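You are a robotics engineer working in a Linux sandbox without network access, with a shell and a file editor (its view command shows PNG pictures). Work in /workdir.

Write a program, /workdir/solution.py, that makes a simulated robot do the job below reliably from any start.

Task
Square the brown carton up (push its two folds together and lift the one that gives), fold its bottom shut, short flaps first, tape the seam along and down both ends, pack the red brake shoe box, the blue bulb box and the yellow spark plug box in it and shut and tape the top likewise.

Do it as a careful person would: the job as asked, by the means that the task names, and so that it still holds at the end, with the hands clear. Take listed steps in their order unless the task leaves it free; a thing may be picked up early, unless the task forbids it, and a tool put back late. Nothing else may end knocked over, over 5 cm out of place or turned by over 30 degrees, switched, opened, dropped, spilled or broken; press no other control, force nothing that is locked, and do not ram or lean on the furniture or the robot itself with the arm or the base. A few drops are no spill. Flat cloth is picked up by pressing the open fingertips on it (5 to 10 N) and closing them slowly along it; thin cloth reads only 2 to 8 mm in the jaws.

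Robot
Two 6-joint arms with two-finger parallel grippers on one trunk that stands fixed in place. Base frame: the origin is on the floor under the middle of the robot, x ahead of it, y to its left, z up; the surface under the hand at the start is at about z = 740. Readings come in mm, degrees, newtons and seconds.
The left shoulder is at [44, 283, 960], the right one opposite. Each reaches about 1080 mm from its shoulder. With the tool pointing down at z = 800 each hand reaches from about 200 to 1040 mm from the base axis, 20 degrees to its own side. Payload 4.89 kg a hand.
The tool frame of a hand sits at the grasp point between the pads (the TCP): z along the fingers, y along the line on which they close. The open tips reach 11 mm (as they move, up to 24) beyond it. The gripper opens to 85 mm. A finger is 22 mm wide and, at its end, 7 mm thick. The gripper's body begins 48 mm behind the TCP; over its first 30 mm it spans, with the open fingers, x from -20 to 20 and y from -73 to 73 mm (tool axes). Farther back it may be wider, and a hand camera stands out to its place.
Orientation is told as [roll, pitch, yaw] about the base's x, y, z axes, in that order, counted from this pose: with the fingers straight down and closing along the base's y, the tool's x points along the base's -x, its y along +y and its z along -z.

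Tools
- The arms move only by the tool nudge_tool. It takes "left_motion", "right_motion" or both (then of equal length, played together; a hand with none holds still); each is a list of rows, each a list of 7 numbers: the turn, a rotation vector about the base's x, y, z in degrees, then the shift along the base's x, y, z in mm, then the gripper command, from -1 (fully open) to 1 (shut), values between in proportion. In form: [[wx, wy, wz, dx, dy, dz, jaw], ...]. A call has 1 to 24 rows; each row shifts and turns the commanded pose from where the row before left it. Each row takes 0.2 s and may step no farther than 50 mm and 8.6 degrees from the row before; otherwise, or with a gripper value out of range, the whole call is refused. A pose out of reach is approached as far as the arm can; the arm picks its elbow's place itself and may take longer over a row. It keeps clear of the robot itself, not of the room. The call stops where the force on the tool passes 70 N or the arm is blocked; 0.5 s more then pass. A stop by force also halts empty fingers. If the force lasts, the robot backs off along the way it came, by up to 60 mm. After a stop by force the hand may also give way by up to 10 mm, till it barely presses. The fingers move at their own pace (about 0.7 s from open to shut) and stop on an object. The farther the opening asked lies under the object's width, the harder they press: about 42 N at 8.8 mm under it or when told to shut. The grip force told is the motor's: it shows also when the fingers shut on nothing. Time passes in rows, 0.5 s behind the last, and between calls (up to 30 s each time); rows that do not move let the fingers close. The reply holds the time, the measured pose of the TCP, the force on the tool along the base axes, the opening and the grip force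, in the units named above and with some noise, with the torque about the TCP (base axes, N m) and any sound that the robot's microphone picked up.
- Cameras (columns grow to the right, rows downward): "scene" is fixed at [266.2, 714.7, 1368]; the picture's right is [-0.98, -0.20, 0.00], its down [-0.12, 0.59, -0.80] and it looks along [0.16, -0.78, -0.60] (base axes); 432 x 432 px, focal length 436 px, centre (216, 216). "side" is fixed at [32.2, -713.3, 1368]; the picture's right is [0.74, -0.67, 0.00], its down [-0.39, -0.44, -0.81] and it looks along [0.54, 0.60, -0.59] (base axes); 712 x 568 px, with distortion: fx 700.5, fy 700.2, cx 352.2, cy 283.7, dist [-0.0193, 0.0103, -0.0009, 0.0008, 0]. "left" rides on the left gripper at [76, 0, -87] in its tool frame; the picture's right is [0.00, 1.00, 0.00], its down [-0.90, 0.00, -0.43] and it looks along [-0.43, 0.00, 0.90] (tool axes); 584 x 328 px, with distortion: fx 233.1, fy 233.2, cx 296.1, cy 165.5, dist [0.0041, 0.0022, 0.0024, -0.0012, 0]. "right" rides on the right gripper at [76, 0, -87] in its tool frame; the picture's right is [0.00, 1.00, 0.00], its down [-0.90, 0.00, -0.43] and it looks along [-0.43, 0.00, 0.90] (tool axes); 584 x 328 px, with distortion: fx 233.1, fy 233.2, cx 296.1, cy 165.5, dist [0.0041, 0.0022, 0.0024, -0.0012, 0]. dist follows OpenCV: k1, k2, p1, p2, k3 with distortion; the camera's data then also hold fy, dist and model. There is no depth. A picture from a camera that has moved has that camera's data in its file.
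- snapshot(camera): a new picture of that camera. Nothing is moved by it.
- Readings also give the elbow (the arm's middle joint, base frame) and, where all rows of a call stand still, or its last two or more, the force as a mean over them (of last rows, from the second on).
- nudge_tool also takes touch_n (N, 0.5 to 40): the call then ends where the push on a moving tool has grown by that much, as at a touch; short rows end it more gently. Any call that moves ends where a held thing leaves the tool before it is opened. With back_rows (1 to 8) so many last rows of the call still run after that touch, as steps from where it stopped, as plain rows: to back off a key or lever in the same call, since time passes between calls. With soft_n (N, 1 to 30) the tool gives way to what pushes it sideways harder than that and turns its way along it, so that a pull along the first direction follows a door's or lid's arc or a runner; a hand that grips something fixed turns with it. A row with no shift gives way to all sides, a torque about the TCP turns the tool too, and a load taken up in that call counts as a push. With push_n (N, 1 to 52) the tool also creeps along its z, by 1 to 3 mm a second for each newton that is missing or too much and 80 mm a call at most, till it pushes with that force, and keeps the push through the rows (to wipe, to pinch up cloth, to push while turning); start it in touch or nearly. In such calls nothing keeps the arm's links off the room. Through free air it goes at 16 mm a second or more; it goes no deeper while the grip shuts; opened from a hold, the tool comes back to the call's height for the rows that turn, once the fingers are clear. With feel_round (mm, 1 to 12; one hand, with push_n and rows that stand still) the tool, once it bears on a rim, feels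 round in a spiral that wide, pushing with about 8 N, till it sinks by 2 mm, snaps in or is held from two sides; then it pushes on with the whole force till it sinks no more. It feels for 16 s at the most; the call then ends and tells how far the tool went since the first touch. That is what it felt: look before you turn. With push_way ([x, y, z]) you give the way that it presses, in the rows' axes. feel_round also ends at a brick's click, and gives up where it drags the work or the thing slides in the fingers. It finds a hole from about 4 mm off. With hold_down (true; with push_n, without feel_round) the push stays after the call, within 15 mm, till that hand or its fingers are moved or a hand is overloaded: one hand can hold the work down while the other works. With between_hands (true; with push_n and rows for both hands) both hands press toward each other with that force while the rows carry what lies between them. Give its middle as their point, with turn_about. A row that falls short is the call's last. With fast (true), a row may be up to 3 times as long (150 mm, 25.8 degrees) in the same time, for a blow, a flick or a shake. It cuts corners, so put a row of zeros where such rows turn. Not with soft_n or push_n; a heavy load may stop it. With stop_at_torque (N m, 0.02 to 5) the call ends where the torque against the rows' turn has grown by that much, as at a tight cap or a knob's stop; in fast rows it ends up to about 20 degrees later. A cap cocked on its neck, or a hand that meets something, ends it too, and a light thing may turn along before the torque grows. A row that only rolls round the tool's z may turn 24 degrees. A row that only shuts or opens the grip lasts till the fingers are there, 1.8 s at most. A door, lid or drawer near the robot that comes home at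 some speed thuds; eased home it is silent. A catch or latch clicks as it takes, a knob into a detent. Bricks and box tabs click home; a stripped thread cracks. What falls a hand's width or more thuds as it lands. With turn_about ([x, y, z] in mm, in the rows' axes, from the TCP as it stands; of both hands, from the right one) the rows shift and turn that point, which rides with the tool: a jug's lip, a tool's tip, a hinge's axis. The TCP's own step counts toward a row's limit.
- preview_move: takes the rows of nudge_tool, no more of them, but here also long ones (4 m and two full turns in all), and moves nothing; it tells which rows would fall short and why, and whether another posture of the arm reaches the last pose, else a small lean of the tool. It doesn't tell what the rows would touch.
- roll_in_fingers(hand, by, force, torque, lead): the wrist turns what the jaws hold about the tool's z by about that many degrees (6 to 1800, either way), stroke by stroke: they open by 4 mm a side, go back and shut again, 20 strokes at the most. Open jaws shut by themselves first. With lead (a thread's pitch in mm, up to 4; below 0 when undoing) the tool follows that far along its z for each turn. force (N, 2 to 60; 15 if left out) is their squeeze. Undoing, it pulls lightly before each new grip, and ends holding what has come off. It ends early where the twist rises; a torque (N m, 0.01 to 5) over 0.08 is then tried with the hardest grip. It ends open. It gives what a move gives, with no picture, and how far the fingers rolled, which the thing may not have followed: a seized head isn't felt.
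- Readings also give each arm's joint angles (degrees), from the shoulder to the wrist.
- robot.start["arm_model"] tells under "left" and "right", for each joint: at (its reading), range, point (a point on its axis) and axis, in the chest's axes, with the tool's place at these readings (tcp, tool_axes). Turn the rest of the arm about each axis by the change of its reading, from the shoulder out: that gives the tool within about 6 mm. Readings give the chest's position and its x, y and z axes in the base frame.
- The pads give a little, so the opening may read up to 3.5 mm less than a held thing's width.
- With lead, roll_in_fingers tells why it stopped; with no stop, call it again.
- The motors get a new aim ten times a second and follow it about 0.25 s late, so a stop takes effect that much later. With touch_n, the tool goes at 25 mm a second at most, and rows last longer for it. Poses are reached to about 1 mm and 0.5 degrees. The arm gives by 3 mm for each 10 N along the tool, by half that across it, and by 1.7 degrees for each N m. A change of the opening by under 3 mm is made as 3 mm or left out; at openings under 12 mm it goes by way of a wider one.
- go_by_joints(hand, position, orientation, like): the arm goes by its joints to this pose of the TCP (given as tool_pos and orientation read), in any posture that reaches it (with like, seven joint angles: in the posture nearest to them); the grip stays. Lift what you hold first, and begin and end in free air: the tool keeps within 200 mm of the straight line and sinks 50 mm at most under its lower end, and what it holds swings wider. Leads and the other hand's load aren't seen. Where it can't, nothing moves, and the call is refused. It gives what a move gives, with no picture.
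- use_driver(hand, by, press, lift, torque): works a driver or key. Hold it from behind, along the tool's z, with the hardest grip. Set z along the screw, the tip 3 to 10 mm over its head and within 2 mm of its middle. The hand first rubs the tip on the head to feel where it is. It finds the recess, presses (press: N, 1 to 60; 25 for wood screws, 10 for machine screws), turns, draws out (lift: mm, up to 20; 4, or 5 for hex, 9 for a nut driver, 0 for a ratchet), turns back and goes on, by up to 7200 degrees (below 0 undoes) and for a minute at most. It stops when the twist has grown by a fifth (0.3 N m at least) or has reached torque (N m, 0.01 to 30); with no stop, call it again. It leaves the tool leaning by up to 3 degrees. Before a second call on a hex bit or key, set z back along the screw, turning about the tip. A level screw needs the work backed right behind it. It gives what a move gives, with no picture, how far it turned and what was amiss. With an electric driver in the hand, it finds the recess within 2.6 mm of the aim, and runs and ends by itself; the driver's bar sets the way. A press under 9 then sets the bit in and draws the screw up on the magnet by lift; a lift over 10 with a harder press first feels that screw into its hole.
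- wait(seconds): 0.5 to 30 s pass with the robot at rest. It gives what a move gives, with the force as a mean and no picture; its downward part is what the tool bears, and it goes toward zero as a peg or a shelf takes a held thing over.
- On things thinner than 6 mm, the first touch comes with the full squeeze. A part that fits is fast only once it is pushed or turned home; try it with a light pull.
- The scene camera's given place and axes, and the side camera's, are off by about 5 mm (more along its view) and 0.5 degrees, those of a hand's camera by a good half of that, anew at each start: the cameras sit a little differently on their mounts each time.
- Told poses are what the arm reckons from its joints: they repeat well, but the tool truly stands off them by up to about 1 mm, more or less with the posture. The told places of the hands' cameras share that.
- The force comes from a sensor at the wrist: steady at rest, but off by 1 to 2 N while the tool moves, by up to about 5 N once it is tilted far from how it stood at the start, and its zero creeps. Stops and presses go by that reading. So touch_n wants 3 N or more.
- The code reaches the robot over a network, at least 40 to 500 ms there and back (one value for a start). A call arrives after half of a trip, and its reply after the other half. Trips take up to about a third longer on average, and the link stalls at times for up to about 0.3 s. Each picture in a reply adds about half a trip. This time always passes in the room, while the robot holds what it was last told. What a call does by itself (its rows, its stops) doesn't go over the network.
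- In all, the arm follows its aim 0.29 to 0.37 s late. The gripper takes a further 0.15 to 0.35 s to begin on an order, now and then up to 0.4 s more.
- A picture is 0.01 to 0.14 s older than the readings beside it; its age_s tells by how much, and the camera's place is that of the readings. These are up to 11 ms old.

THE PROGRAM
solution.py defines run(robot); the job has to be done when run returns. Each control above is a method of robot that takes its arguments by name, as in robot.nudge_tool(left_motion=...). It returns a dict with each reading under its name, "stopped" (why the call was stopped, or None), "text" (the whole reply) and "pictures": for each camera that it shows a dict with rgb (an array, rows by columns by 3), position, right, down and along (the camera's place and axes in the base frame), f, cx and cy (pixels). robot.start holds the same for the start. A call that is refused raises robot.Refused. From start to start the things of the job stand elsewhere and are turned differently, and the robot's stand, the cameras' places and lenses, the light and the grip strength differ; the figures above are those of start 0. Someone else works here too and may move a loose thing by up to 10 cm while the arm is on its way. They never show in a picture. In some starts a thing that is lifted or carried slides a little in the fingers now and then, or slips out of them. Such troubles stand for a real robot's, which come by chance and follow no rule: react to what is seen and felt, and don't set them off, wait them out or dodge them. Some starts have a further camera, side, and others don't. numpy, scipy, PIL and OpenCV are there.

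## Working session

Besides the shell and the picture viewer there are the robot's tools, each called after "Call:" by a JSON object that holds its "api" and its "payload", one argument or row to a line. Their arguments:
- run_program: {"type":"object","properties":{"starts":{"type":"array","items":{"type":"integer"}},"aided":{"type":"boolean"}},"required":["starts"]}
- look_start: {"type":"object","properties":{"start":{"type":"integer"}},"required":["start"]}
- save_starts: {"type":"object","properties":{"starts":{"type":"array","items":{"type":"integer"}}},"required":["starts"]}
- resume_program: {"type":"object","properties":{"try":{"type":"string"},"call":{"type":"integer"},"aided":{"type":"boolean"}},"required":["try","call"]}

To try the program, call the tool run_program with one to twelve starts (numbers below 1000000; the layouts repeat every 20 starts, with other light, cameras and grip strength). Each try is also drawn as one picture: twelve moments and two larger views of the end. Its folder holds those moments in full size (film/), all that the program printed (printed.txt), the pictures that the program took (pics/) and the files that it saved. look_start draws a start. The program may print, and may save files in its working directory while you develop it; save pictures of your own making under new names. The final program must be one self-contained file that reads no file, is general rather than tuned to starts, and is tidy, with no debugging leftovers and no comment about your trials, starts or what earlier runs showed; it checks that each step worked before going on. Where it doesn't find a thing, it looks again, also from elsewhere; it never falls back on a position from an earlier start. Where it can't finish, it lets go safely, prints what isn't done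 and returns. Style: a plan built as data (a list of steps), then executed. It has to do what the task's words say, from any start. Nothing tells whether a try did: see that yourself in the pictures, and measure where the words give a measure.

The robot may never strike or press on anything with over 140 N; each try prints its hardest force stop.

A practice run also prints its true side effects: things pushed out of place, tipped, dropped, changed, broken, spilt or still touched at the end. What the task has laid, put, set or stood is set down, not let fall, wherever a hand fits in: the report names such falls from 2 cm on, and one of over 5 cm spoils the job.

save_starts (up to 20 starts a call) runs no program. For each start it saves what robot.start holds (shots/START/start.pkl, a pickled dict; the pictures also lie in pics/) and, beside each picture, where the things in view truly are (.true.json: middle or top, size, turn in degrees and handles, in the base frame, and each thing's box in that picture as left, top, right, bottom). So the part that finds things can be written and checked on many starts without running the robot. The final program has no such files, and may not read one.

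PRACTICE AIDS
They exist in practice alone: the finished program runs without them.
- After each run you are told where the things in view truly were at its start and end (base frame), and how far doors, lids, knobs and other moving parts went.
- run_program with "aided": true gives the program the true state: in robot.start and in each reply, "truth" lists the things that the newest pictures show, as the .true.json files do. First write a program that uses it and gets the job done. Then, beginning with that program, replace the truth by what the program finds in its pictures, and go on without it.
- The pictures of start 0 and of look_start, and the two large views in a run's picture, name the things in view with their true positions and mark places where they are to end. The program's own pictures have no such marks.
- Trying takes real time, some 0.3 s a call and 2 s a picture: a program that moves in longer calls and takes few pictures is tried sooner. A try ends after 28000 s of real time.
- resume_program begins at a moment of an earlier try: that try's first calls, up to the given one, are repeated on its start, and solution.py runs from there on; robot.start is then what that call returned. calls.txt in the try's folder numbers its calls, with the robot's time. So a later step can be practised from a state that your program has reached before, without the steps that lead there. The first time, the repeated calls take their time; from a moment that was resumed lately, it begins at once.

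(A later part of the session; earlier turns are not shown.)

```bash
cd /workdir; cat dev/job.py
```

```text
# ---------------------------------------------------------------- the job

ROLLER_PUSH, HOLDING_PUSH = 7.0, 24.0
CLEAR_HEIGHT = TABLE + 215
TRIES = 4


def survey_views(hand):
    side, y = (1, 130) if hand == 'left' else (-1, -440)
    return [view(vec(380, y, 1270), (350, y, TABLE), -X),
            view(vec(520, y - side * 40, 1200), (480, y - side * 160, TABLE), side * Y),
            view(vec(440, y - side * 110, 1200), (500, y - side * 40, TABLE), -side * Y),
            view(vec(420, y, 1270), (760, y, TABLE), -X)]


class Job(Arms):
    """The steps of the plan. Each raises Trouble where it did not work out, and may then be tried again."""

    def __init__(self, robot):
        super().__init__(robot)
        self.blocks['shelf'] = Block(pose((940, 0, 1470)), (200, 1000, 100))
        self.mounts, self.tints = {h: np.eye(4) for h in HANDS}, {}
        self.carton, self.gun, self.boxes = Carton(), Gun(), {hue: Box(hue) for hue in BOX_SIZES}
        self.held = {}
        self.turning = self.closing = self.way = None

    def attempt(self, step, *details):
        """Run a step once. Returns what went wrong, or None."""
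        try:
            step(self, *details)
        except (Trouble, self.robot.Refused) as trouble:
            return str(trouble)
        return None

    def do(self, name, step, *details):
        """Run a step till it works, letting go after each failure. False if it never does."""
        for _ in range(TRIES):
            trouble = self.attempt(step, *details)
            if trouble is None:
                return True
            print('Could not %s: %s.' % (name, trouble))
            if all(self.attempt(Job.let_go) for _ in range(2)):
                return False
        return False

    def let_go(self):
        """Ease off whatever the hands press on, lift them clear, and put back what they hold."""
        self.wait()
        self.aim = {h: self.pose(h) for h in HANDS}
        pressing = [h for h in HANDS if np.linalg.norm(self.force(h)) > 12]
        if len(pressing) == 2:
            self.run({h: shifted(self.aim[h], -15 * Z) for h in HANDS}, step=3, touch_n=4)
        if pressing:
            self.run({h: shifted(self.aim[h], 22 * unit(self.force(h))) for h in pressing}, step=5)
        for hand, thing in list(self.held.items()):
            if self.width(hand) < thing.width - 5:
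                thing.place = flat_pose(*(self.aim[hand] @ inv(thing.hold))[:2, 3], yaw_of(thing.place))
                self.forget(thing)
        for hand in HANDS:
            spheres = self.spheres(hand)
            lowest = (place(self.aim[hand], spheres[:, :3])[:, 2] - spheres[:, 3]).min()
            if lowest < CLEAR_HEIGHT:
                self.touch(hand, shifted(self.aim[hand], (CLEAR_HEIGHT - lowest) * Z), 20, 5)
        for thing in list(self.held.values()):
            self.put_back(thing)

    def rest(self):
        self.go(REST)

    # ------------------------------------------------------------ looking

    def snapshot(self, hand):
        return {**self.robot.snapshot(camera=hand)['pictures'][hand], 'hidden': self.in_front(hand)}

    def in_front(self, hand):
        """The hand and what it holds hide a part of its camera's picture."""
        parts, thing = hand_parts(self.width(hand)), self.held.get(hand)
        if thing:
            parts += [place(inv(thing.body @ thing.hold), points) for _, points in thing.parts]
        return [place(self.pose(hand), points) for points in parts]

    def look(self, hands):
        return [Picture(self.snapshot(h), self.tints[h], self.mounts[h]) for h in hands]

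    def survey(self):
        """Look over the table from several sides, check the cameras against each other, and find the things."""
        self.try_grip()
        shots = {h: [] for h in HANDS}
        for views in zip(*map(survey_views, HANDS)):
            self.go(dict(zip(HANDS, views)))
            for h in HANDS:
                shots[h].append(self.snapshot(h))
        self.tints = {h: table_colour(np.vstack([shot['rgb'] for shot in shots[h]])) for h in HANDS}
        pictures = [Picture(shot, self.tints[h], self.mounts[h]) for h in HANDS for shot in shots[h]]
        calibrate(pictures, list(self.mounts.values()))
        for thing in (self.carton, self.gun, *self.boxes.values()):
            if not thing.spot(pictures):
                self.search(thing)
            self.blocks[thing.name] = thing
        self.carton.tell_sides(pictures)
        ground = self.blocks['ground'] = Ground(pictures, self.carton, self.gun)
        self.blocks['shelf'] = Block(pose((ground.back - 45, 0, 1470)), (210, 1000, 100))
        leaflet = Thing('leaflet', LEAFLET, 'white', (1e4, 3e5), 0.3, 90)
        if leaflet.spot(pictures):
            self.blocks['leaflet'] = Block(leaflet.place @ LEAFLET_FOOT @ pose((10, 0, 149)), (10, 210, 149))

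    def try_grip(self):
        """Pressed sideways the gun levers the fingers open, so a weak grip has to be wrung against its handle."""
        self.grip('right', SHUT)
        self.gun.wring = np.interp(self.read['right_finger_force'], (18, 27), (20, 0))
        self.jaw['right'] = WIDE

    def search(self, thing):
        """Look for a thing all over the table with the free hands."""
        for hand in [h for h in HANDS if h not in self.held]:
            pictures = []
            for T in survey_views(hand):
                self.go({hand: T})
                pictures += self.look([hand])
            if thing.spot(pictures, within=np.inf):
                return
        raise Trouble('the %s was not found' % thing.name)

    def close_in(self, thing, hovers, shapes=None):
        """Take hands to their poses over a thing and look at it from there; follow it if it has been moved."""
        for _ in range(4):
            goals, before = hovers(), thing.place
            self.go(goals)
            if not thing.spot(self.look(HANDS if thing is self.carton else goals), shapes=shapes):
                self.search(thing)
            elif np.max(np.divide(apart(before, thing.place), (8, 4))) < 1:
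                return
        raise Trouble('the %s does not stay put' % thing.name)

    def over(self, hand, frame, height):
        """A pose for a picture from over a frame, with the hand turned as suits the arm."""
        views = [[view(place(frame, (x, y, height)), frame[:3, 3], heading(a))]
                 for x, y in ((0, 0), (-70, 0), (70, 0), (0, 70), (0, -70)) for a in range(0, 360, 45)]
        return views[self.easiest(hand, views)][0]

    def clutter(self):
        return {name: block for name, block in self.blocks.items() if block is not self.carton}

    # ------------------------------------------------------------ handling

    def reach(self, goals, newtons=7.0):
        """Go through these poses, expecting to feel less than that force."""
        if not self.run(goals, step=5, touch_n=newtons):
            raise Trouble('something was in the way')

    def squeeze(self, hands, goals, axis):
        """Take two hands toward each other; the force that each of them then feels."""
        self.wait()
        before = [self.force(h) for h in hands]
        self.move(by_hand(hands, goals), step=5)
        return [abs((self.force(h) - f) @ axis) for h, f in zip(hands, before)]

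    def take(self, thing):
        hand = thing.hand

        def grip(at):
            return at @ thing.body @ thing.grip

        def hover():
            twins = thing.twins(thing.place)
            thing.place = twins[self.easiest(hand, [[backed(grip(T), 100)] for T in twins])]
            self.jaw[hand] = thing.opening
            return {hand: backed(grip(thing.place), 100)}

        self.close_in(thing, hover)
        self.move({hand: backed(grip(thing.place), 45)})
        if self.touch(hand, grip(thing.place), 9, 5) > 6:
            raise Trouble('something was in the way')
        self.grip(hand, thing.squeeze)
        if abs(self.width(hand) - thing.width) > 5:
            self.grip(hand, thing.opening)
            raise Trouble('the %s was not caught' % thing.name)
        thing.hold = inv(thing.place @ thing.body) @ self.aim[hand]
        thing.home = thing.place if thing.home is None else thing.home
        self.held[hand], self.load[hand] = self.blocks.pop(thing.name), riding(thing.spheres, thing.grip)
        self.move({hand: thing.place @ thing.body @ np.array(thing.way_up()[1:]) @ thing.hold}, step=15)
        self.check_hold(thing)

    def check_hold(self, thing):
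        if abs(self.width(thing.hand) - thing.width) > 5:
            raise Trouble('the %s has slipped out of the fingers' % thing.name)
        if thing is self.gun:
            thing.see_hold(self.look([thing.hand])[0], self.pose(thing.hand))

    def forget(self, thing):
        """The thing is no longer in the hand."""
        self.load[thing.hand], self.blocks[thing.name] = NO_LOAD, self.held.pop(thing.hand)

    def set_down(self, thing, goal, opening):
        """Lower a held thing till it rests, at about this pose of the tool, and open the fingers."""
        self.touch(thing.hand, shifted(goal, -12 * Z), 3.5, 3)
        if abs(self.width(thing.hand) - thing.width) > 5:
            raise Trouble('the %s has slipped out of the fingers' % thing.name)
        self.forget(thing)
        self.grip(thing.hand, opening)

    def put_back(self, thing):
        """Lay a thing where it was taken from; if it has turned in the fingers, the table turns it back."""
        def way_down():
            level, poses = pose(thing.hold[:3, 3], thing.grip[:3, :3]), thing.way_up()[::-1]
            return [thing.place @ thing.body @ T @ blend(thing.hold, level, i / (len(poses) - 1))
                    for i, T in enumerate(poses)]

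        hand, thing.place = thing.hand, thing.home
        self.go({hand: way_down()[0]})
        self.check_hold(thing)
        self.move({hand: [shifted(T, 10 * Z) for T in way_down()]}, step=15)
        self.set_down(thing, way_down()[-1], thing.opening)
        self.move({hand: backed(self.aim[hand], 100)}, step=20)
        thing.spot(self.look([hand]))
        thing.home = None

    # ------------------------------------------------------------ the carton

    def square(self):
        """Push the two folds together, lift the one that gives, and bend it over till the creases have set."""
        carton, ground = self.carton, self.blocks['ground']
        goal, mirrored = squaring_place(carton.place, ground, self.clutter())
        hands = HANDS[::-1] if mirrored else HANDS
        low, rising = hands

        def hands_at(angles):
            return lifting_hands(carton.place, goal, angles, mirrored)

        def spread(up):
            poses, u = hands_at([FLAT])[0], carton.place[:3, 0]
            free = [ground.beside(place(T, cuboid((-11, 11), (-40, 0, 40), (0,)))).min() for T in poses]
            gaps = 16 + np.clip(np.array(free) - 20, 8, 22)
            return by_hand(hands, [shifted(T, s * g * u + up * Z) for T, s, g in zip(poses, (-1, 1), gaps)])

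        self.jaw = {low: 60.0, rising: 50.0}
        self.close_in(carton, lambda: spread(60))
        self.move(spread(35))
        self.reach(spread(0))
        if min(self.squeeze(hands, hands_at([FLAT]), carton.place[:3, 0])) < 15:
            raise Trouble('the folds were not caught')
        self.move(by_hand(hands, hands_at([*np.arange(6, 61, 2), *np.arange(62, 95, 1.5)])))
        away = shifted(backed(self.aim[low], 60), -25 * goal[:3, 0])
        self.move({low: [away, shifted(away, 200 * Z)]})
        self.move({rising: hands_at(np.arange(95, 138, 2))[:, 1]})
        self.wait(3.5)
        self.move({rising: hands_at(np.arange(134, 100, -4))[:, 1]})
        self.shift(rising, 15 * goal[:3, 0] + 20 * Z, step=5)
        self.shift(rising, 50 * goal[:3, 0] + 60 * Z, step=15)
        self.turning = carton.place = goal @ pose((8, 0, 0), rot(Z, 180 * mirrored))
        carton.reshape(90, 90 if mirrored else -90, carton.folds)
        self.closing = closing_place(self.turning, ground, self.clutter())

    def well_placed(self):
        """Whether the carton stands at its place, or near it with room enough."""
        off = np.max(np.divide(apart(self.carton.place, self.closing), (6, 2.5)))
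        tests = closing_tests(self.blocks['ground'], self.clutter())
        return off < 1 or off < 8 and min(test(self.carton.place[None])[0] for test in tests) > 2

    def stand(self, end):
        """Turn the carton, a quarter at a time, till it stands at its place with this end up."""
        carton = self.carton

        def best_tilt(start, goal, roll, quarter):
            tilts = np.arange(-45, 46, 15) - quarter / 2
            rooms = [carrying_room(start, goal[None], roll, quarter, t, carton.folds, self.clutter())[0] for t in tilts]
            return max(zip(np.minimum(rooms, ENOUGH) - np.abs(tilts + quarter / 2) / 10, tilts))

        for _ in range(6):
            to_go = wrap(ROLL_WITH_END_UP[end] - carton.roll)
            if not to_go and self.well_placed():
                return
            plans = []
            for quarters in ([[-90, -90], [90, 90]] if abs(to_go) > 90 else [[to_go]]):
                for rolls in (quarters, quarters + [0], [0] + quarters, [0] + quarters + [0]):
                    for between in (self.turning, self.closing):
                        stops = [carton.place] + [between] * (len(rolls) - 1) + [self.closing]
                        legs = [(a, b, carton.roll + sum(rolls[:i]), q)
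                                for i, (a, b, q) in enumerate(zip(stops, stops[1:], rolls))]
                        rooms, tilts = zip(*[best_tilt(*leg) for leg in legs])
                        plans.append((min(*rooms, 15) - 3 * len(legs), stops[1], rolls[0], tilts[0]))
            self.carry(*max(plans, key=lambda plan: plan[0])[1:])
        raise Trouble('the carton does not stand at its place')

    def carry(self, goal, quarter, tilt):
        """Clamp the carton by its end walls, roll it by `quarter` on its way to the goal, and set it down."""
        carton = self.carton
        before, after = (middle_height(carton.roll + q, carton.folds) for q in (0, quarter))
        self.jaw = {h: 70.0 for h in HANDS}
        self.close_in(carton, lambda: by_hand(HANDS, carton.place @ clamp_hover(before, tilt)))
        self.move(by_hand(HANDS, carton.place @ clamp_hands(before, tilt, 15)), step=15)
        forces = self.squeeze(HANDS, carton.place @ clamp_hands(before, tilt, -8), carton.place[:3, 0])
        if min(forces) < 10:
            raise Trouble('the carton was not caught')
        self.move(by_hand(HANDS, carrying_hands(carton.place, goal, carton.roll, quarter, tilt, carton.folds,
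                                                np.linspace(0, 1, 16))), step=20)
        clamped = min(abs(self.force(h) @ goal[:3, 0]) for h in HANDS) > 10
        shapes = [(90, wrap(carton.roll + q), carton.folds) for q in ([quarter] if clamped else [quarter, 0])]
        carton.place = goal
        carton.reshape(*shapes[0])
        self.move(by_hand(HANDS, [goal @ clamp_hands(after, tilt + quarter, g) for g in (-8, 5)]), step=4)
        self.move(by_hand(HANDS, goal @ clamp_hover(after, tilt + quarter)), step=20)
        if not carton.spot(self.look(HANDS), shapes=shapes):
            raise Trouble('the carton is not where it was set down')

    def fold(self, end, kind):
        """Fold two facing flaps in, and hold them till their creases have set."""
        carton, rest = self.carton, RESTS_AT[end, kind]
        self.stand(end)
        hands = folding_hands(carton.place, end, kind, self.clutter())
        first, second = hands

        def hands_at(angles, gap_mm=0.0, up=0.0, which=HANDS):
            poses = by_hand(hands, [carton.rim(end) @ pose(up * Z) @ flap_hands(kind, a, gap_mm) for a in angles])
            return {h: poses[h] for h in which}

        def push(which, start, stop):
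            if not start:
                self.move(hands_at([0], 20, 30, which))
                self.reach(hands_at([0], 20, 0, which))
            self.reach(hands_at(np.linspace(start, stop, 12), which=which), 25)

        self.jaw = {h: 50.0 for h in HANDS}
        self.close_in(carton, lambda: {h: T[0] for h, T in hands_at([0], 20, 60).items()})
        if (end, kind) == (TOP, LONG_FLAPS):
            # The short flaps stand proud here, and a long flap would jam against their edges.
            self.jaw[second] = WIDE
            self.move({second: [carton.rim(end) @ keeping_hand(up) for up in (125, 50)]}, step=25)
            self.reach({second: carton.rim(end) @ keeping_hand(-10)}, 12)
            push([first], 0, COVERING)
            self.move({second: carton.rim(end) @ keeping_hand(125)}, step=25)
            self.jaw[second] = 50.0
            self.move(hands_at([0], 20, 60, [second]))
            push([second], 0, COVERING)
            push(hands, COVERING, PUSHED_TO[end, kind])
        else:
            push(hands, 0, PUSHED_TO[end, kind])
        self.wait(5)
        self.move(hands_at(np.linspace(PUSHED_TO[end, kind], rest - 30, 9)), step=20)
        self.move(hands_at([rest - 30], 10, 80))
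        carton.reshape(*carton.folded((end, kind), rest))
        shapes = [carton.shape] + [carton.folded((end, kind, side), 0) for side in (0, 1)]
        if not carton.spot(self.look(HANDS), shapes=shapes) or carton.folds[end, kind].min() < rest:
            raise Trouble('a flap is not folded in')

    # ------------------------------------------------------------ the tape

    def hold_flaps(self, rim, hold, angles):
        """Press both long flaps shut, and the carton on the table, with two fingertips of the left hand."""
        for angle in angles:
            T, self.jaw['left'] = holding_hand(*hold, angle)
            self.move({'left': rim @ T}, step=10)
        self.hold_down('left', HOLDING_PUSH)
        if apart(self.aim['left'], rim @ T)[0] > 12:
            raise Trouble('the flaps are not under the fingers')

    def roll(self, rim, start, stop, way, lean):
        """Press the roller on and roll it along with an even push; yields each place that it gets to."""
        def roller(point, depth, wring=0.0):
            return rim @ gun_at(*(point + depth * vec(*way)), lean) @ wrung(self.gun.hold, -way[0] * wring)

        def lacking():
            return ROLLER_PUSH + (self.force('right') - unloaded) @ rim[:3, :3] @ vec(way[0], 0, way[1])

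        self.move({'right': roller(start, -16)}, step=20)
        self.wait()
        unloaded, opening, self.sounds = self.force('right'), self.width('right'), ''
        depth = 24 - self.touch('right', roller(start, 24), 3.5, 3)
        if depth > 22:
            raise Trouble('the roller did not meet the carton')
        self.move({'right': roller(start, depth)})
        give = 1.0 if way[0] else 0.33
        for _ in range(6):
            if abs(lacking()) > 1.2 and self.width('right') < opening + 0.5:
                depth += give * np.clip(lacking(), -4, 4)
                self.move({'right': roller(start, depth)})
        self.move({'right': roller(start, depth, self.gun.wring)}, turn=3)
        for point in np.linspace(start, stop, int(np.linalg.norm(np.subtract(stop, start)) / 20) + 2)[1:]:
            self.move({'right': roller(point, depth, self.gun.wring)}, step=6)
            depth += np.clip(lacking() / 7, -1.5, 1.5)
            if np.linalg.norm(point - start) > 45 + 45 * self.sounds.count('rip'):
                raise Trouble('no tape is heard coming off the roll')
            yield point + depth * vec(*way)

    def tape(self, end):
        """Lay one strip up the first end, along the seam and down the second end."""
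        carton, gun = self.carton, self.gun

        def guide(stops):
            self.move({'right': [rim @ gun_at(*stop) @ gun.hold for stop in stops]}, step=15, turn=5)
            self.check_hold(gun)

        self.stand(end)
        sprung, shut = carton.maybe = carton.folded((end, LONG_FLAPS), RESTS_AT[end, LONG_FLAPS]), carton.folded(end, 90)
        self.jaw['left'] = WIDE
        self.close_in(carton, lambda: {'left': carton.rim(end) @ shifted(holding_hand(*FIRST_HOLD, 45)[0], 60 * Z)})
        self.hold_flaps(carton.rim(end), FIRST_HOLD, (45, 55, 64, 73, 82, 91))
        self.close_in(carton, lambda: {'right': self.over('right', carton.rim(end), 280)}, [shut])
        carton.reshape(*sprung)
        rim = carton.rim(end)
        self.take(gun)
        self.travel('right', rim @ gun_at(*GUN_ARRIVES) @ gun.hold)
        self.check_hold(gun)
        if apart(gun.hold, gun.grip)[1] > 8:
            raise Trouble('the gun has turned in the fingers')
        list(self.roll(rim, *FIRST_END))
        guide(ROUND_FIRST_EDGE)
        seam = self.roll(rim, *SEAM)
        next(along for along, _ in seam if along > FIRST_HOLD_UNTIL - 5)
        carton.reshape(*shut)
        self.shift('left', 25 * Z, step=10)
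        self.move({'left': shifted(backed(self.aim['left'], 120), -60 * rim[:3, 1])})
        next(along for along, _ in seam if along > SECOND_HOLD_FROM - 5)
        T, self.jaw['left'] = holding_hand(*SECOND_HOLD)
        self.travel('left', rim @ shifted(T, 50 * Z))
        self.hold_flaps(rim, SECOND_HOLD, [90])
        rim = shifted(rim, (list(seam)[-1][1] - ON_SEAM) * Z)
        guide(ROUND_SECOND_EDGE)
        list(self.roll(rim, *SECOND_END))
        guide(GUN_LEAVES)
        self.shift('left', 60 * Z, step=15)
        self.put_back(gun)
        self.check_tape(end)

    def check_tape(self, end):
        """Look at the seam from over both ends."""
        carton = self.carton
        hands = folding_hands(carton.place, end, SHORT_FLAPS, self.clutter())
        self.jaw = {h: WIDE for h in HANDS}
        self.go(by_hand(hands, carton.rim(end) @ pose(60 * Z) @ flap_hands(SHORT_FLAPS, 0, 20)))
        pictures = self.look(HANDS)
        if not carton.spot(pictures, shapes=[carton.shape]) or min(carton.tape_seen(end, pictures)) < 0.7:
            raise Trouble('the tape does not cover the seam and both ends')
        carton.maybe = []

    # ------------------------------------------------------------ the boxes

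    def pack(self, hue):
        box, carton = self.boxes[hue], self.carton

        def hands():
            return carton.place @ packing_hands(hue, box.size, self.way)

        def inside():
            return carton.distance(box.place[:3, 3] + 30 * Z) < -15

        def seen_inside():
            self.go({'left': hands()[0]})
            return box.spot(self.look(['left']), 100, [(2 * CARD, side) for side in (False, True)]) and inside()

        if self.way is None:
            self.way = max(range(4), key=lambda way: packing_room(carton.place[None], way, self.clutter()))
        if not (inside() and seen_inside()):
            self.take(box)
            self.close_in(carton, lambda: {'left': hands()[0]})
            self.check_hold(box)
            above, between_flaps, over, down = hands()
            self.reach({'left': [between_flaps, over, shifted(down, 16 * Z)]}, 10)
            self.set_down(box, down, box.width + 8)
            self.move({'left': [over, between_flaps, above]}, step=20)
            body = carton.place @ packed_pose(hue, box.size, self.way)
            box.place = flat_pose(*body[:2, 3], yaw_of(body))
            if not seen_inside():
                raise Trouble('the %s is not in the carton' % box.name)
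        del self.blocks[box.name]


PLAN = [('look over the table', Job.survey),
        ('square the carton up', Job.square),
        ('stand it bottom up', Job.stand, BOTTOM),
        ('fold the short bottom flaps', Job.fold, BOTTOM, SHORT_FLAPS),
        ('fold the long bottom flaps', Job.fold, BOTTOM, LONG_FLAPS),
        ('tape the bottom', Job.tape, BOTTOM),
        ('stand it upright', Job.stand, TOP),
        ('pack the red brake shoe box', Job.pack, 'red'),
        ('pack the blue bulb box', Job.pack, 'blue'),
        ('pack the yellow spark plug box', Job.pack, 'yellow'),
        ('fold the short top flaps', Job.fold, TOP, SHORT_FLAPS),
        ('fold the long top flaps', Job.fold, TOP, LONG_FLAPS),
        ('tape the top', Job.tape, TOP),
        ('take the hands away', Job.rest)]


def run(robot):
    job = Job(robot)
    for number, entry in enumerate(PLAN):
        if not job.do(*entry):
            print('Not done: %s.' % '; '.join(name for name, *_ in PLAN[number:-1]))
            job.attempt(Job.rest)
            return
    print('The carton is packed, shut and taped.')
```

```bash
cd /workdir; cat dev/core.py dev/motion.py
```

```text
import itertools

import cv2
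import numpy as np
from scipy import ndimage, optimize, stats
from scipy.spatial.transform import Rotation

X, Y, Z = np.eye(3)
HANDS = ('left', 'right')
OTHER = {'left': 'right', 'right': 'left'}
TABLE = 740.0


# ---------------------------------------------------------------- geometry

def vec(*v):
    return np.array(v, float)


def unit(v):
    v = np.asarray(v, float)
    return v / np.linalg.norm(v, axis=-1, keepdims=True)


def sind(a):
    return np.sin(np.radians(a))


def cosd(a):
    return np.cos(np.radians(a))


def wrap(a, mid=0.0, period=360.0):
    return (a - mid + period / 2) % period - period / 2 + mid


def heading(a):
    return vec(cosd(a), sind(a), 0)


def cross(a, b):
    return a[..., [1, 2, 0]] * b[..., [2, 0, 1]] - a[..., [2, 0, 1]] * b[..., [1, 2, 0]]


def rot(axis, degrees):
    x, y, z = unit(axis)
    K = np.array([[0, -z, y], [z, 0, -x], [-y, x, 0]])
    return np.eye(3) + sind(degrees) * K + (1 - cosd(degrees)) * K @ K


def pose(p=(0, 0, 0), R=np.eye(3)):
    T = np.eye(4)
    T[:3, :3], T[:3, 3] = R, p
    return T


def flat_pose(x, y, yaw, z=TABLE):
    """A level pose, or an array of them."""
    T = np.tile(np.eye(4), np.shape(yaw) + (1, 1))
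    T[..., 0, 0] = T[..., 1, 1] = cosd(yaw)
    T[..., 1, 0], T[..., 0, 1] = sind(yaw), -sind(yaw)
    T[..., 0, 3], T[..., 1, 3], T[..., 2, 3] = x, y, z
    return T


def aim(p, z, x):
    """The pose at p with its z along z and its x as near as can be to x."""
    z = unit(z)
    x = unit(x - z * (x @ z))
    return pose(p, np.column_stack([x, cross(z, x), z]))


def shifted(T, d):
    return pose(T[:3, 3] + d, T[:3, :3])


def place(T, points):
    """Points given in the frame T (or in each of an array of frames), in the outer frame."""
    points = np.asarray(points, float)
    return points @ np.swapaxes(T[..., :3, :3], -1, -2) + (T[..., None, :3, 3] if T.ndim > 2 else T[:3, 3])


def inv(T):
    return np.linalg.inv(T)


def turn_between(A, B):
    return Rotation.from_matrix(B[:3, :3] @ A[:3, :3].T).as_rotvec(degrees=True)


def blend(A, B, t):
    R = Rotation.from_rotvec(turn_between(A, B) * t, degrees=True).as_matrix()
    return pose(A[:3, 3] + (B[:3, 3] - A[:3, 3]) * t, R @ A[:3, :3])


def apart(A, B):
    """Distance in mm and angle in degrees between two poses."""
    return np.linalg.norm(A[:3, 3] - B[:3, 3]), np.linalg.norm(turn_between(A, B))


def yaw_of(T):
    return np.degrees(np.arctan2(T[..., 1, 0], T[..., 0, 0]))


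def slide(A, B, t):
    """The level pose a fraction t of the way from A to B, which may be arrays of poses."""
    x, y = np.moveaxis((A + t * (B - A))[..., :2, 3], -1, 0)
    return flat_pose(x, y, yaw_of(A) + t * wrap(yaw_of(B) - yaw_of(A)))


# ---------------------------------------------------------------- the arms

SHOULDER = vec(60, -420, 960)
UPPER_ARM, FOREARM, SIDE_STEP, WRIST, HAND = 425.0, 392.0, 134.0, 100.0, 242.0
JOINT_RANGE = np.array([[-160, 160], [-88, 105], [14, 161], [-60, 266], [16, 150], [-170, 170]], float)
MIRROR = np.diag([1.0, -1.0, 1.0, 1.0])


def joints_for(hand, T):
    """Joint angles (elbow up) for an array of tool poses; nan where out of reach."""
    T = MIRROR @ T @ MIRROR if hand == 'left' else np.asarray(T)
    x, z = T[..., :3, 0], T[..., :3, 2]
    w = T[..., :3, 3] - HAND * z - SHOULDER
    with np.errstate(invalid='ignore', divide='ignore'):
        q1 = np.arctan2(w[..., 1], w[..., 0]) - np.arcsin(SIDE_STEP / np.hypot(w[..., 0], w[..., 1]))
        out = np.stack([np.cos(q1), np.sin(q1), 0 * q1], -1)
        side = cross(Z, out)
        q5 = np.arccos((z * side).sum(-1))
        d = unit(cross(z, side))
        far, high = ((w - WRIST * d) * out).sum(-1), (w - WRIST * d)[..., 2]
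        q3 = np.arccos((far ** 2 + high ** 2 - UPPER_ARM ** 2 - FOREARM ** 2) / (2 * UPPER_ARM * FOREARM))
        q2 = np.arctan2(far, high) - np.arctan2(FOREARM * np.sin(q3), UPPER_ARM + FOREARM * np.cos(q3))
        q4 = q2 + q3 + np.arctan2(d[..., 2], (d * out).sum(-1))
        q6 = np.arctan2((cross(x, d) * z).sum(-1), -(d * x).sum(-1))
    return wrap(np.degrees(np.stack([q1, q2, q3, q4, q5, q6], -1)), JOINT_RANGE.mean(1))


def skeleton(hand, q):
    """The tool poses and the link spheres (centres, radii) for an array of joint angles."""
    q1, q2, q3, q4, q5, q6 = np.radians(q).T[:, :, None]
    out = np.cos(q1) * X + np.sin(q1) * Y
    side = cross(Z, out)
    elbow = SHOULDER + UPPER_ARM * (np.sin(q2) * out + np.cos(q2) * Z)
    wrist = elbow + FOREARM * (np.sin(q2 + q3) * out + np.cos(q2 + q3) * Z)
    d = np.cos(q2 + q3 - q4) * out - np.sin(q2 + q3 - q4) * Z
    z = np.cos(q5) * side + np.sin(q5) * cross(side, d)
    x = -np.cos(q6) * d - np.sin(q6) * cross(z, d)
    knee = wrist + SIDE_STEP * side
    hub = knee + WRIST * d
    T = np.tile(np.eye(4), (len(q), 1, 1))
    T[:, :3] = np.stack([x, cross(z, x), z, hub + HAND * z], -1)
    foot = SHOULDER + 0 * out
    links = [(foot - 100 * Z, foot + 20 * Z, 66, 2), (foot + 138 * side, elbow + 138 * side, 62, 7),
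             (elbow + 175 * side + (foot - elbow) / 28, elbow, 72, 1),
             (elbow + 70 * side, elbow + 20 * side, 60, 2), (elbow + 7 * side, wrist + 7 * side, 46, 8),
             (wrist - 8 * side, knee, 43, 4), (knee - 18 * d, hub, 43, 3), (hub - 16 * z, hub + 135 * z, 43, 5)]
    centres = np.stack([a + (b - a) * t for a, b, _, n in links for t in np.linspace(0, 1, n)], 1)
    radii = np.concatenate([[r] * n for _, _, r, n in links])
    if hand == 'left':
        return MIRROR @ T @ MIRROR, centres * vec(1, -1, 1), radii
    return T, centres, radii


def tip_length(width):
    """How far the fingertips reach beyond the TCP at an opening."""
    return np.sqrt(56.8 ** 2 - (width / 2 - 5.44) ** 2) - 32.2


def hand_spheres(width):
    """Rows of x, y, z, radius in the tool frame: palm, camera, cable box, knuckles and fingers."""
    tip = tip_length(width)
    side = [(24, -82, 22), (45 + width / 9, -74, 20), (width / 2 + 17, tip - 52, 18),
            (width / 2 + 5, tip - 28, 11), (width / 2 + 4, tip - 9, 9)]
    return np.array([(0, 0, -68, 22), (86, 0, -98, 20), (54, 0, -114, 15), (-42, 0, -101, 25)]
                    + [(0, s * y, z, r) for y, z, r in side for s in (-1, 1)], float)


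class Block:
    """A box-shaped obstacle: the pose of its middle and its half sizes."""

    def __init__(self, T, half):
        self.T, self.half = T, np.asarray(half, float)

    def distance(self, points):
        d = np.abs((points - self.T[:3, 3]) @ self.T[:3, :3]) - self.half
        return np.linalg.norm(np.maximum(d, 0), axis=-1) + np.minimum(d.max(-1), 0)


TRUNK = {'plate': Block(pose((25, 0, 700)), (140, 572, 97)),
         'mast': Block(pose((-87, 0, 1150)), (32, 32, 360)),
         'head': Block(pose((-40, 0, 1520)), (60, 125, 60))}


def arm_spheres(hand, q, extra):
    """Link spheres followed by the spheres `extra`, which ride on the tool."""
    T, centres, radii = skeleton(hand, q)
    return np.concatenate([centres, place(T, extra[:, :3])], 1), np.concatenate([radii, extra[:, 3]])


def gap(a, b):
    """The least gap between two sets of spheres, for each moment."""
    squares = (a[0] ** 2).sum(-1)[:, :, None] + (b[0] ** 2).sum(-1)[:, None] - 2 * a[0] @ b[0].transpose(0, 2, 1)
    return (np.sqrt(np.abs(squares)) - a[1][:, None] - b[1]).min((1, 2))


def clearances(hand, q, extra, blocks):
    """For each row of joint angles, the room in mm to each block, to the arm itself and to the joints' stops."""
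    centres, radii = arm_spheres(hand, q, extra)
    room = {name: (b.distance(centres[:, 3:]) - radii[3:]).min(1) for name, b in {**TRUNK, **blocks}.items()}

    def part(first, last=None):
        return centres[:, first:last], radii[first:last]

    room['itself'] = np.minimum(gap(part(0, 8), part(20)), gap(part(10, 20), part(30))) + 12
    room['upper arm'] = gap(part(0, 8), part(30, 46)) - 22
    room['joints'] = 8 * np.minimum(q - JOINT_RANGE[:, 0], JOINT_RANGE[:, 1] - q).min(1)
    room['reach'] = (UPPER_ARM + FOREARM) * (cosd(JOINT_RANGE[2, 0] / 2) - cosd(q[:, 2] / 2))
    return {name: np.nan_to_num(r, nan=-999.0) for name, r in room.items()}


def least_room(tasks, blocks):
    """`tasks` gives for one hand or both an array of poses [choice, moment] and the spheres that ride on the
    tool. Returns the least clearance of each choice; the joints have to get from each moment to the next."""
    rooms, bodies = [], []
    for hand, (poses, extra) in tasks.items():
        q = np.unwrap(joints_for(hand, poses), period=360, axis=-2).reshape(-1, 6)
        rooms += clearances(hand, q, extra, blocks).values()
        bodies.append(arm_spheres(hand, q, extra))
    if len(bodies) == 2:
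        rooms.append(np.nan_to_num(gap(*bodies), nan=-999.0))
    return np.min(rooms, 0).reshape(poses.shape[:-2]).min(-1)


# ---------------------------------------------------------------- moving

class Trouble(Exception):
    """A step did not work out."""


JOINT_SWEEP = vec(1.6, 1.6, 1.2, 0.8, 0.8, 0.5)
DOWN = np.diag([-1.0, 1.0, -1.0])
SHUT, WIDE, FINGER = 0.0, 85.0, 22.0
NO_LOAD = np.zeros((0, 4))
REST = {'left': pose((400, 330, 1150), DOWN), 'right': pose((400, -520, 1150), DOWN)}


class Arms:
    """The two arms: their commanded poses, their readings, and moves that keep clear of the known things."""

    def __init__(self, robot):
        self.robot, self.read = robot, dict(robot.start)
        self.aim = {h: self.pose(h) for h in HANDS}
        self.jaw = {h: SHUT if self.read[h + '_finger_force'] > 10 else min(self.width(h), WIDE) for h in HANDS}
        self.load = {h: NO_LOAD for h in HANDS}
        self.blocks = {'table': Block(pose((700, 0, TABLE - 100)), (540, 1200, 100))}
        self.random = np.random.default_rng(0)
        self.sounds = ''

    def note(self, reply):
        self.read.update(reply)
        self.sounds += str(reply.get('heard') or '')

    def pose(self, hand):
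        R = Rotation.from_euler('xyz', self.read[hand + '_orientation'], degrees=True).as_matrix()
        return pose(self.read[hand + '_tool_pos'], R @ DOWN)

    def force(self, hand):
        return np.array(self.read[hand + '_wrist_force'], float)

    def width(self, hand):
        return self.read[hand + '_grip_width']

    def wait(self, seconds=0.5):
        self.note(self.robot.wait(seconds=seconds))

    def run(self, paths, step=45.0, turn=8.0, **options):
        """Play the hands' lists of poses together. False if the robot stopped early."""
        paths = {h: [p] if np.ndim(p) == 2 else list(p) for h, p in paths.items()}
        at, moments = {h: self.aim[h] for h in paths}, []
        for goals in zip(*paths.values()):
            goals = dict(zip(paths, goals))
            n = int(max(np.ceil(np.max(np.divide(apart(at[h], goals[h]), (step, turn))) - 1e-6) for h in paths))
            n = max(n, 1)
            moments += [{h: blend(at[h], goals[h], (i + 1) / n) for h in paths} for i in range(n)]
            at = goals
        while moments:
            rows = {h: [] for h in paths}
            for moment in moments[:24]:
                for h, T in moment.items():
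                    row = [*turn_between(self.aim[h], T), *(T - self.aim[h])[:3, 3], 1 - 2 * self.jaw[h] / WIDE]
                    rows[h].append([float(x) for x in row])
                    self.aim[h] = T
            self.note(self.robot.nudge_tool(**{h + '_motion': r for h, r in rows.items()}, **options))
            if 'out of reach' in self.read['text']:
                self.read['stopped'] = self.read['stopped'] or 'a pose was out of reach'
            stopped = self.read['stopped']
            if not stopped:
                moments = moments[24:]
                continue
            self.aim = {h: self.pose(h) for h in HANDS}
            if 'held thing' not in stopped or any(len(self.load[h]) for h in paths):
                return False
            # Empty fingers have merely parted from what they were pushing: go on from here.
            done = np.argmin([sum(sum(apart(self.aim[h], m[h])) for h in paths) for m in moments[:24]])
            return self.run({h: [m[h] for m in moments[done:]] for h in paths}, step, turn, **options)
        return True

    def move(self, paths, **options):
        if not self.run(paths, **options):
            raise Trouble('a move was stopped: ' + self.read['stopped'])

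    def shift(self, hand, d, **options):
        self.move({hand: shifted(self.aim[hand], d)}, **options)

    def touch(self, hand, goal, newtons=4.0, step=4.0):
        """Go toward a pose till something is felt. Returns the distance that was left to go."""
        self.run({hand: goal}, step=step, touch_n=newtons)
        return apart(self.aim[hand], goal)[0]

    def hold_down(self, hand, newtons):
        """Press straight down, and keep pressing till the hand is moved again."""
        self.move({hand: [self.aim[hand]] * 8}, push_n=newtons, push_way=[0, 0, -1], hold_down=True)
        self.aim[hand] = self.pose(hand)

    def grip(self, hand, width):
        self.jaw[hand] = width
        self.move({hand: self.aim[hand]})

    def spheres(self, hand):
        return np.vstack([hand_spheres(min(max(self.jaw[hand], self.width(hand)), WIDE)), self.load[hand]])

    def between_arms(self, hand, q):
        """The gap between one arm at these joint angles and the other where it is."""
        other = OTHER[hand]
        still = arm_spheres(other, joints_for(other, self.aim[other][None]), self.spheres(other))
        return np.nan_to_num(gap(arm_spheres(hand, q, self.spheres(hand)), still), nan=999.0)

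    def room(self, hand, q):
        return np.array([*clearances(hand, q, self.spheres(hand), self.blocks).values(), self.between_arms(hand, q)])

    def easiest(self, hand, choices):
        """The index of the list of poses with room enough whose first is the least way off."""
        choices = np.array(choices)
        room = least_room({hand: (choices, self.spheres(hand))}, self.blocks)
        way = np.abs(joints_for(hand, choices[:, 0]) - joints_for(hand, self.aim[hand][None])) @ JOINT_SWEEP
        if room.max() < 0:
            raise Trouble('the %s hand cannot get there' % hand)
        return int(np.nanargmax(10 * np.minimum(room, 40) - way))

    def go(self, goals):
        """Take the hands to their poses one after the other; an arm that is in the way goes to rest first."""
        def free(hand):
            return self.between_arms(hand, joints_for(hand, goals[hand][None]))[0]

        for hand in sorted(goals, key=free, reverse=True):
            if free(hand) < 12:
                self.travel(OTHER[hand], REST[OTHER[hand]])
            self.travel(hand, goals[hand])

    def travel(self, hand, goal, margin=30.0):
        """Take a hand to a pose along a way that keeps clear of everything known."""
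        ends = joints_for(hand, np.array([self.aim[hand], goal]))
        if not (np.abs(ends[1] - JOINT_RANGE.mean(1)) <= np.ptp(JOINT_RANGE, axis=1) / 2).all():
            raise Trouble('a pose is out of reach of the %s hand' % hand)
        at_ends = self.room(hand, ends) - 4

        def line(a, b, fine):
            return np.linspace(a, b, int(np.abs((b - a) * JOINT_SWEEP).max() / fine) + 2)

        def free(a, b):
            q = line(a, b, 3.0)
            away = np.abs(q[:, None] - ends).max(-1).T
            need = np.minimum(margin, (at_ends[:, :, None] + 0.8 * away).min(1))
            return (self.room(hand, q) >= need).all()

        way = self.find_way(hand, ends, free)
        for a, b in zip(way, way[1:]):
            self.move({hand: self.thin(skeleton(hand, line(a, b, 1.0))[0]) + [goal] * 2 * (b is way[-1])})
        # Rows are steps from a commanded pose, so what the arm stands off in free air is taken out here.
        if np.max(np.divide(apart(self.pose(hand), goal), (1.0, 0.4))) > 1:
            self.aim[hand] = self.pose(hand)
            self.move({hand: [goal] * 2})

    def find_way(self, hand, ends, free):
        """Corners of a free way in joint space: straight, over the top, or by two growing trees."""
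        start, goal = ends
        lifted = [joints_for(hand, np.array([shifted(T, up * Z) for T in skeleton(hand, ends)[0]]))
                  for up in (70, 150, 250)]
        ways = [[start, goal]] + [[start, *q[part], goal] for q in lifted if not np.isnan(q).any()
                                  for part in ([0], [1], [0, 1])]
        for way in ways:
            if all(free(a, b) for a, b in zip(way, way[1:])):
                return way
        trees = [[[start]], [[goal]]]
        for i in range(1500):
            grown, other = trees[i % 2], trees[1 - i % 2]
            target = start + (goal - start) * self.random.random() + self.random.normal(0, 20 + i / 40, 6)
            branch = min(grown, key=lambda b: np.linalg.norm(b[-1] - target))
            tip = branch[-1] + (target - branch[-1]) * min(1, 25 / np.linalg.norm(target - branch[-1]))
            if not free(branch[-1], tip):
                continue
            grown.append(branch + [tip])
            nearest = min(other, key=lambda b: np.linalg.norm(b[-1] - tip))
            if free(nearest[-1], tip):
                way = (grown[-1] + nearest[::-1])[::-1 if i % 2 else 1]
                short = [0]
                while short[-1] < len(way) - 1:
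                    k = short[-1]
                    short.append(next(j for j in range(len(way) - 1, k, -1) if j == k + 1 or free(way[k], way[j])))
                return [way[k] for k in short]
        raise Trouble('no free way for the %s hand' % hand)

    @staticmethod
    def thin(poses):
        """As few of these closely spaced poses as one row each allows."""
        kept = [poses[0]]
        for T, following in zip(poses[1:], poses[2:]):
            distance, angle = apart(kept[-1], following)
            if distance > 44 or angle > 7.9:
                kept.append(T)
        return kept[1:] + [poses[-1]]
```

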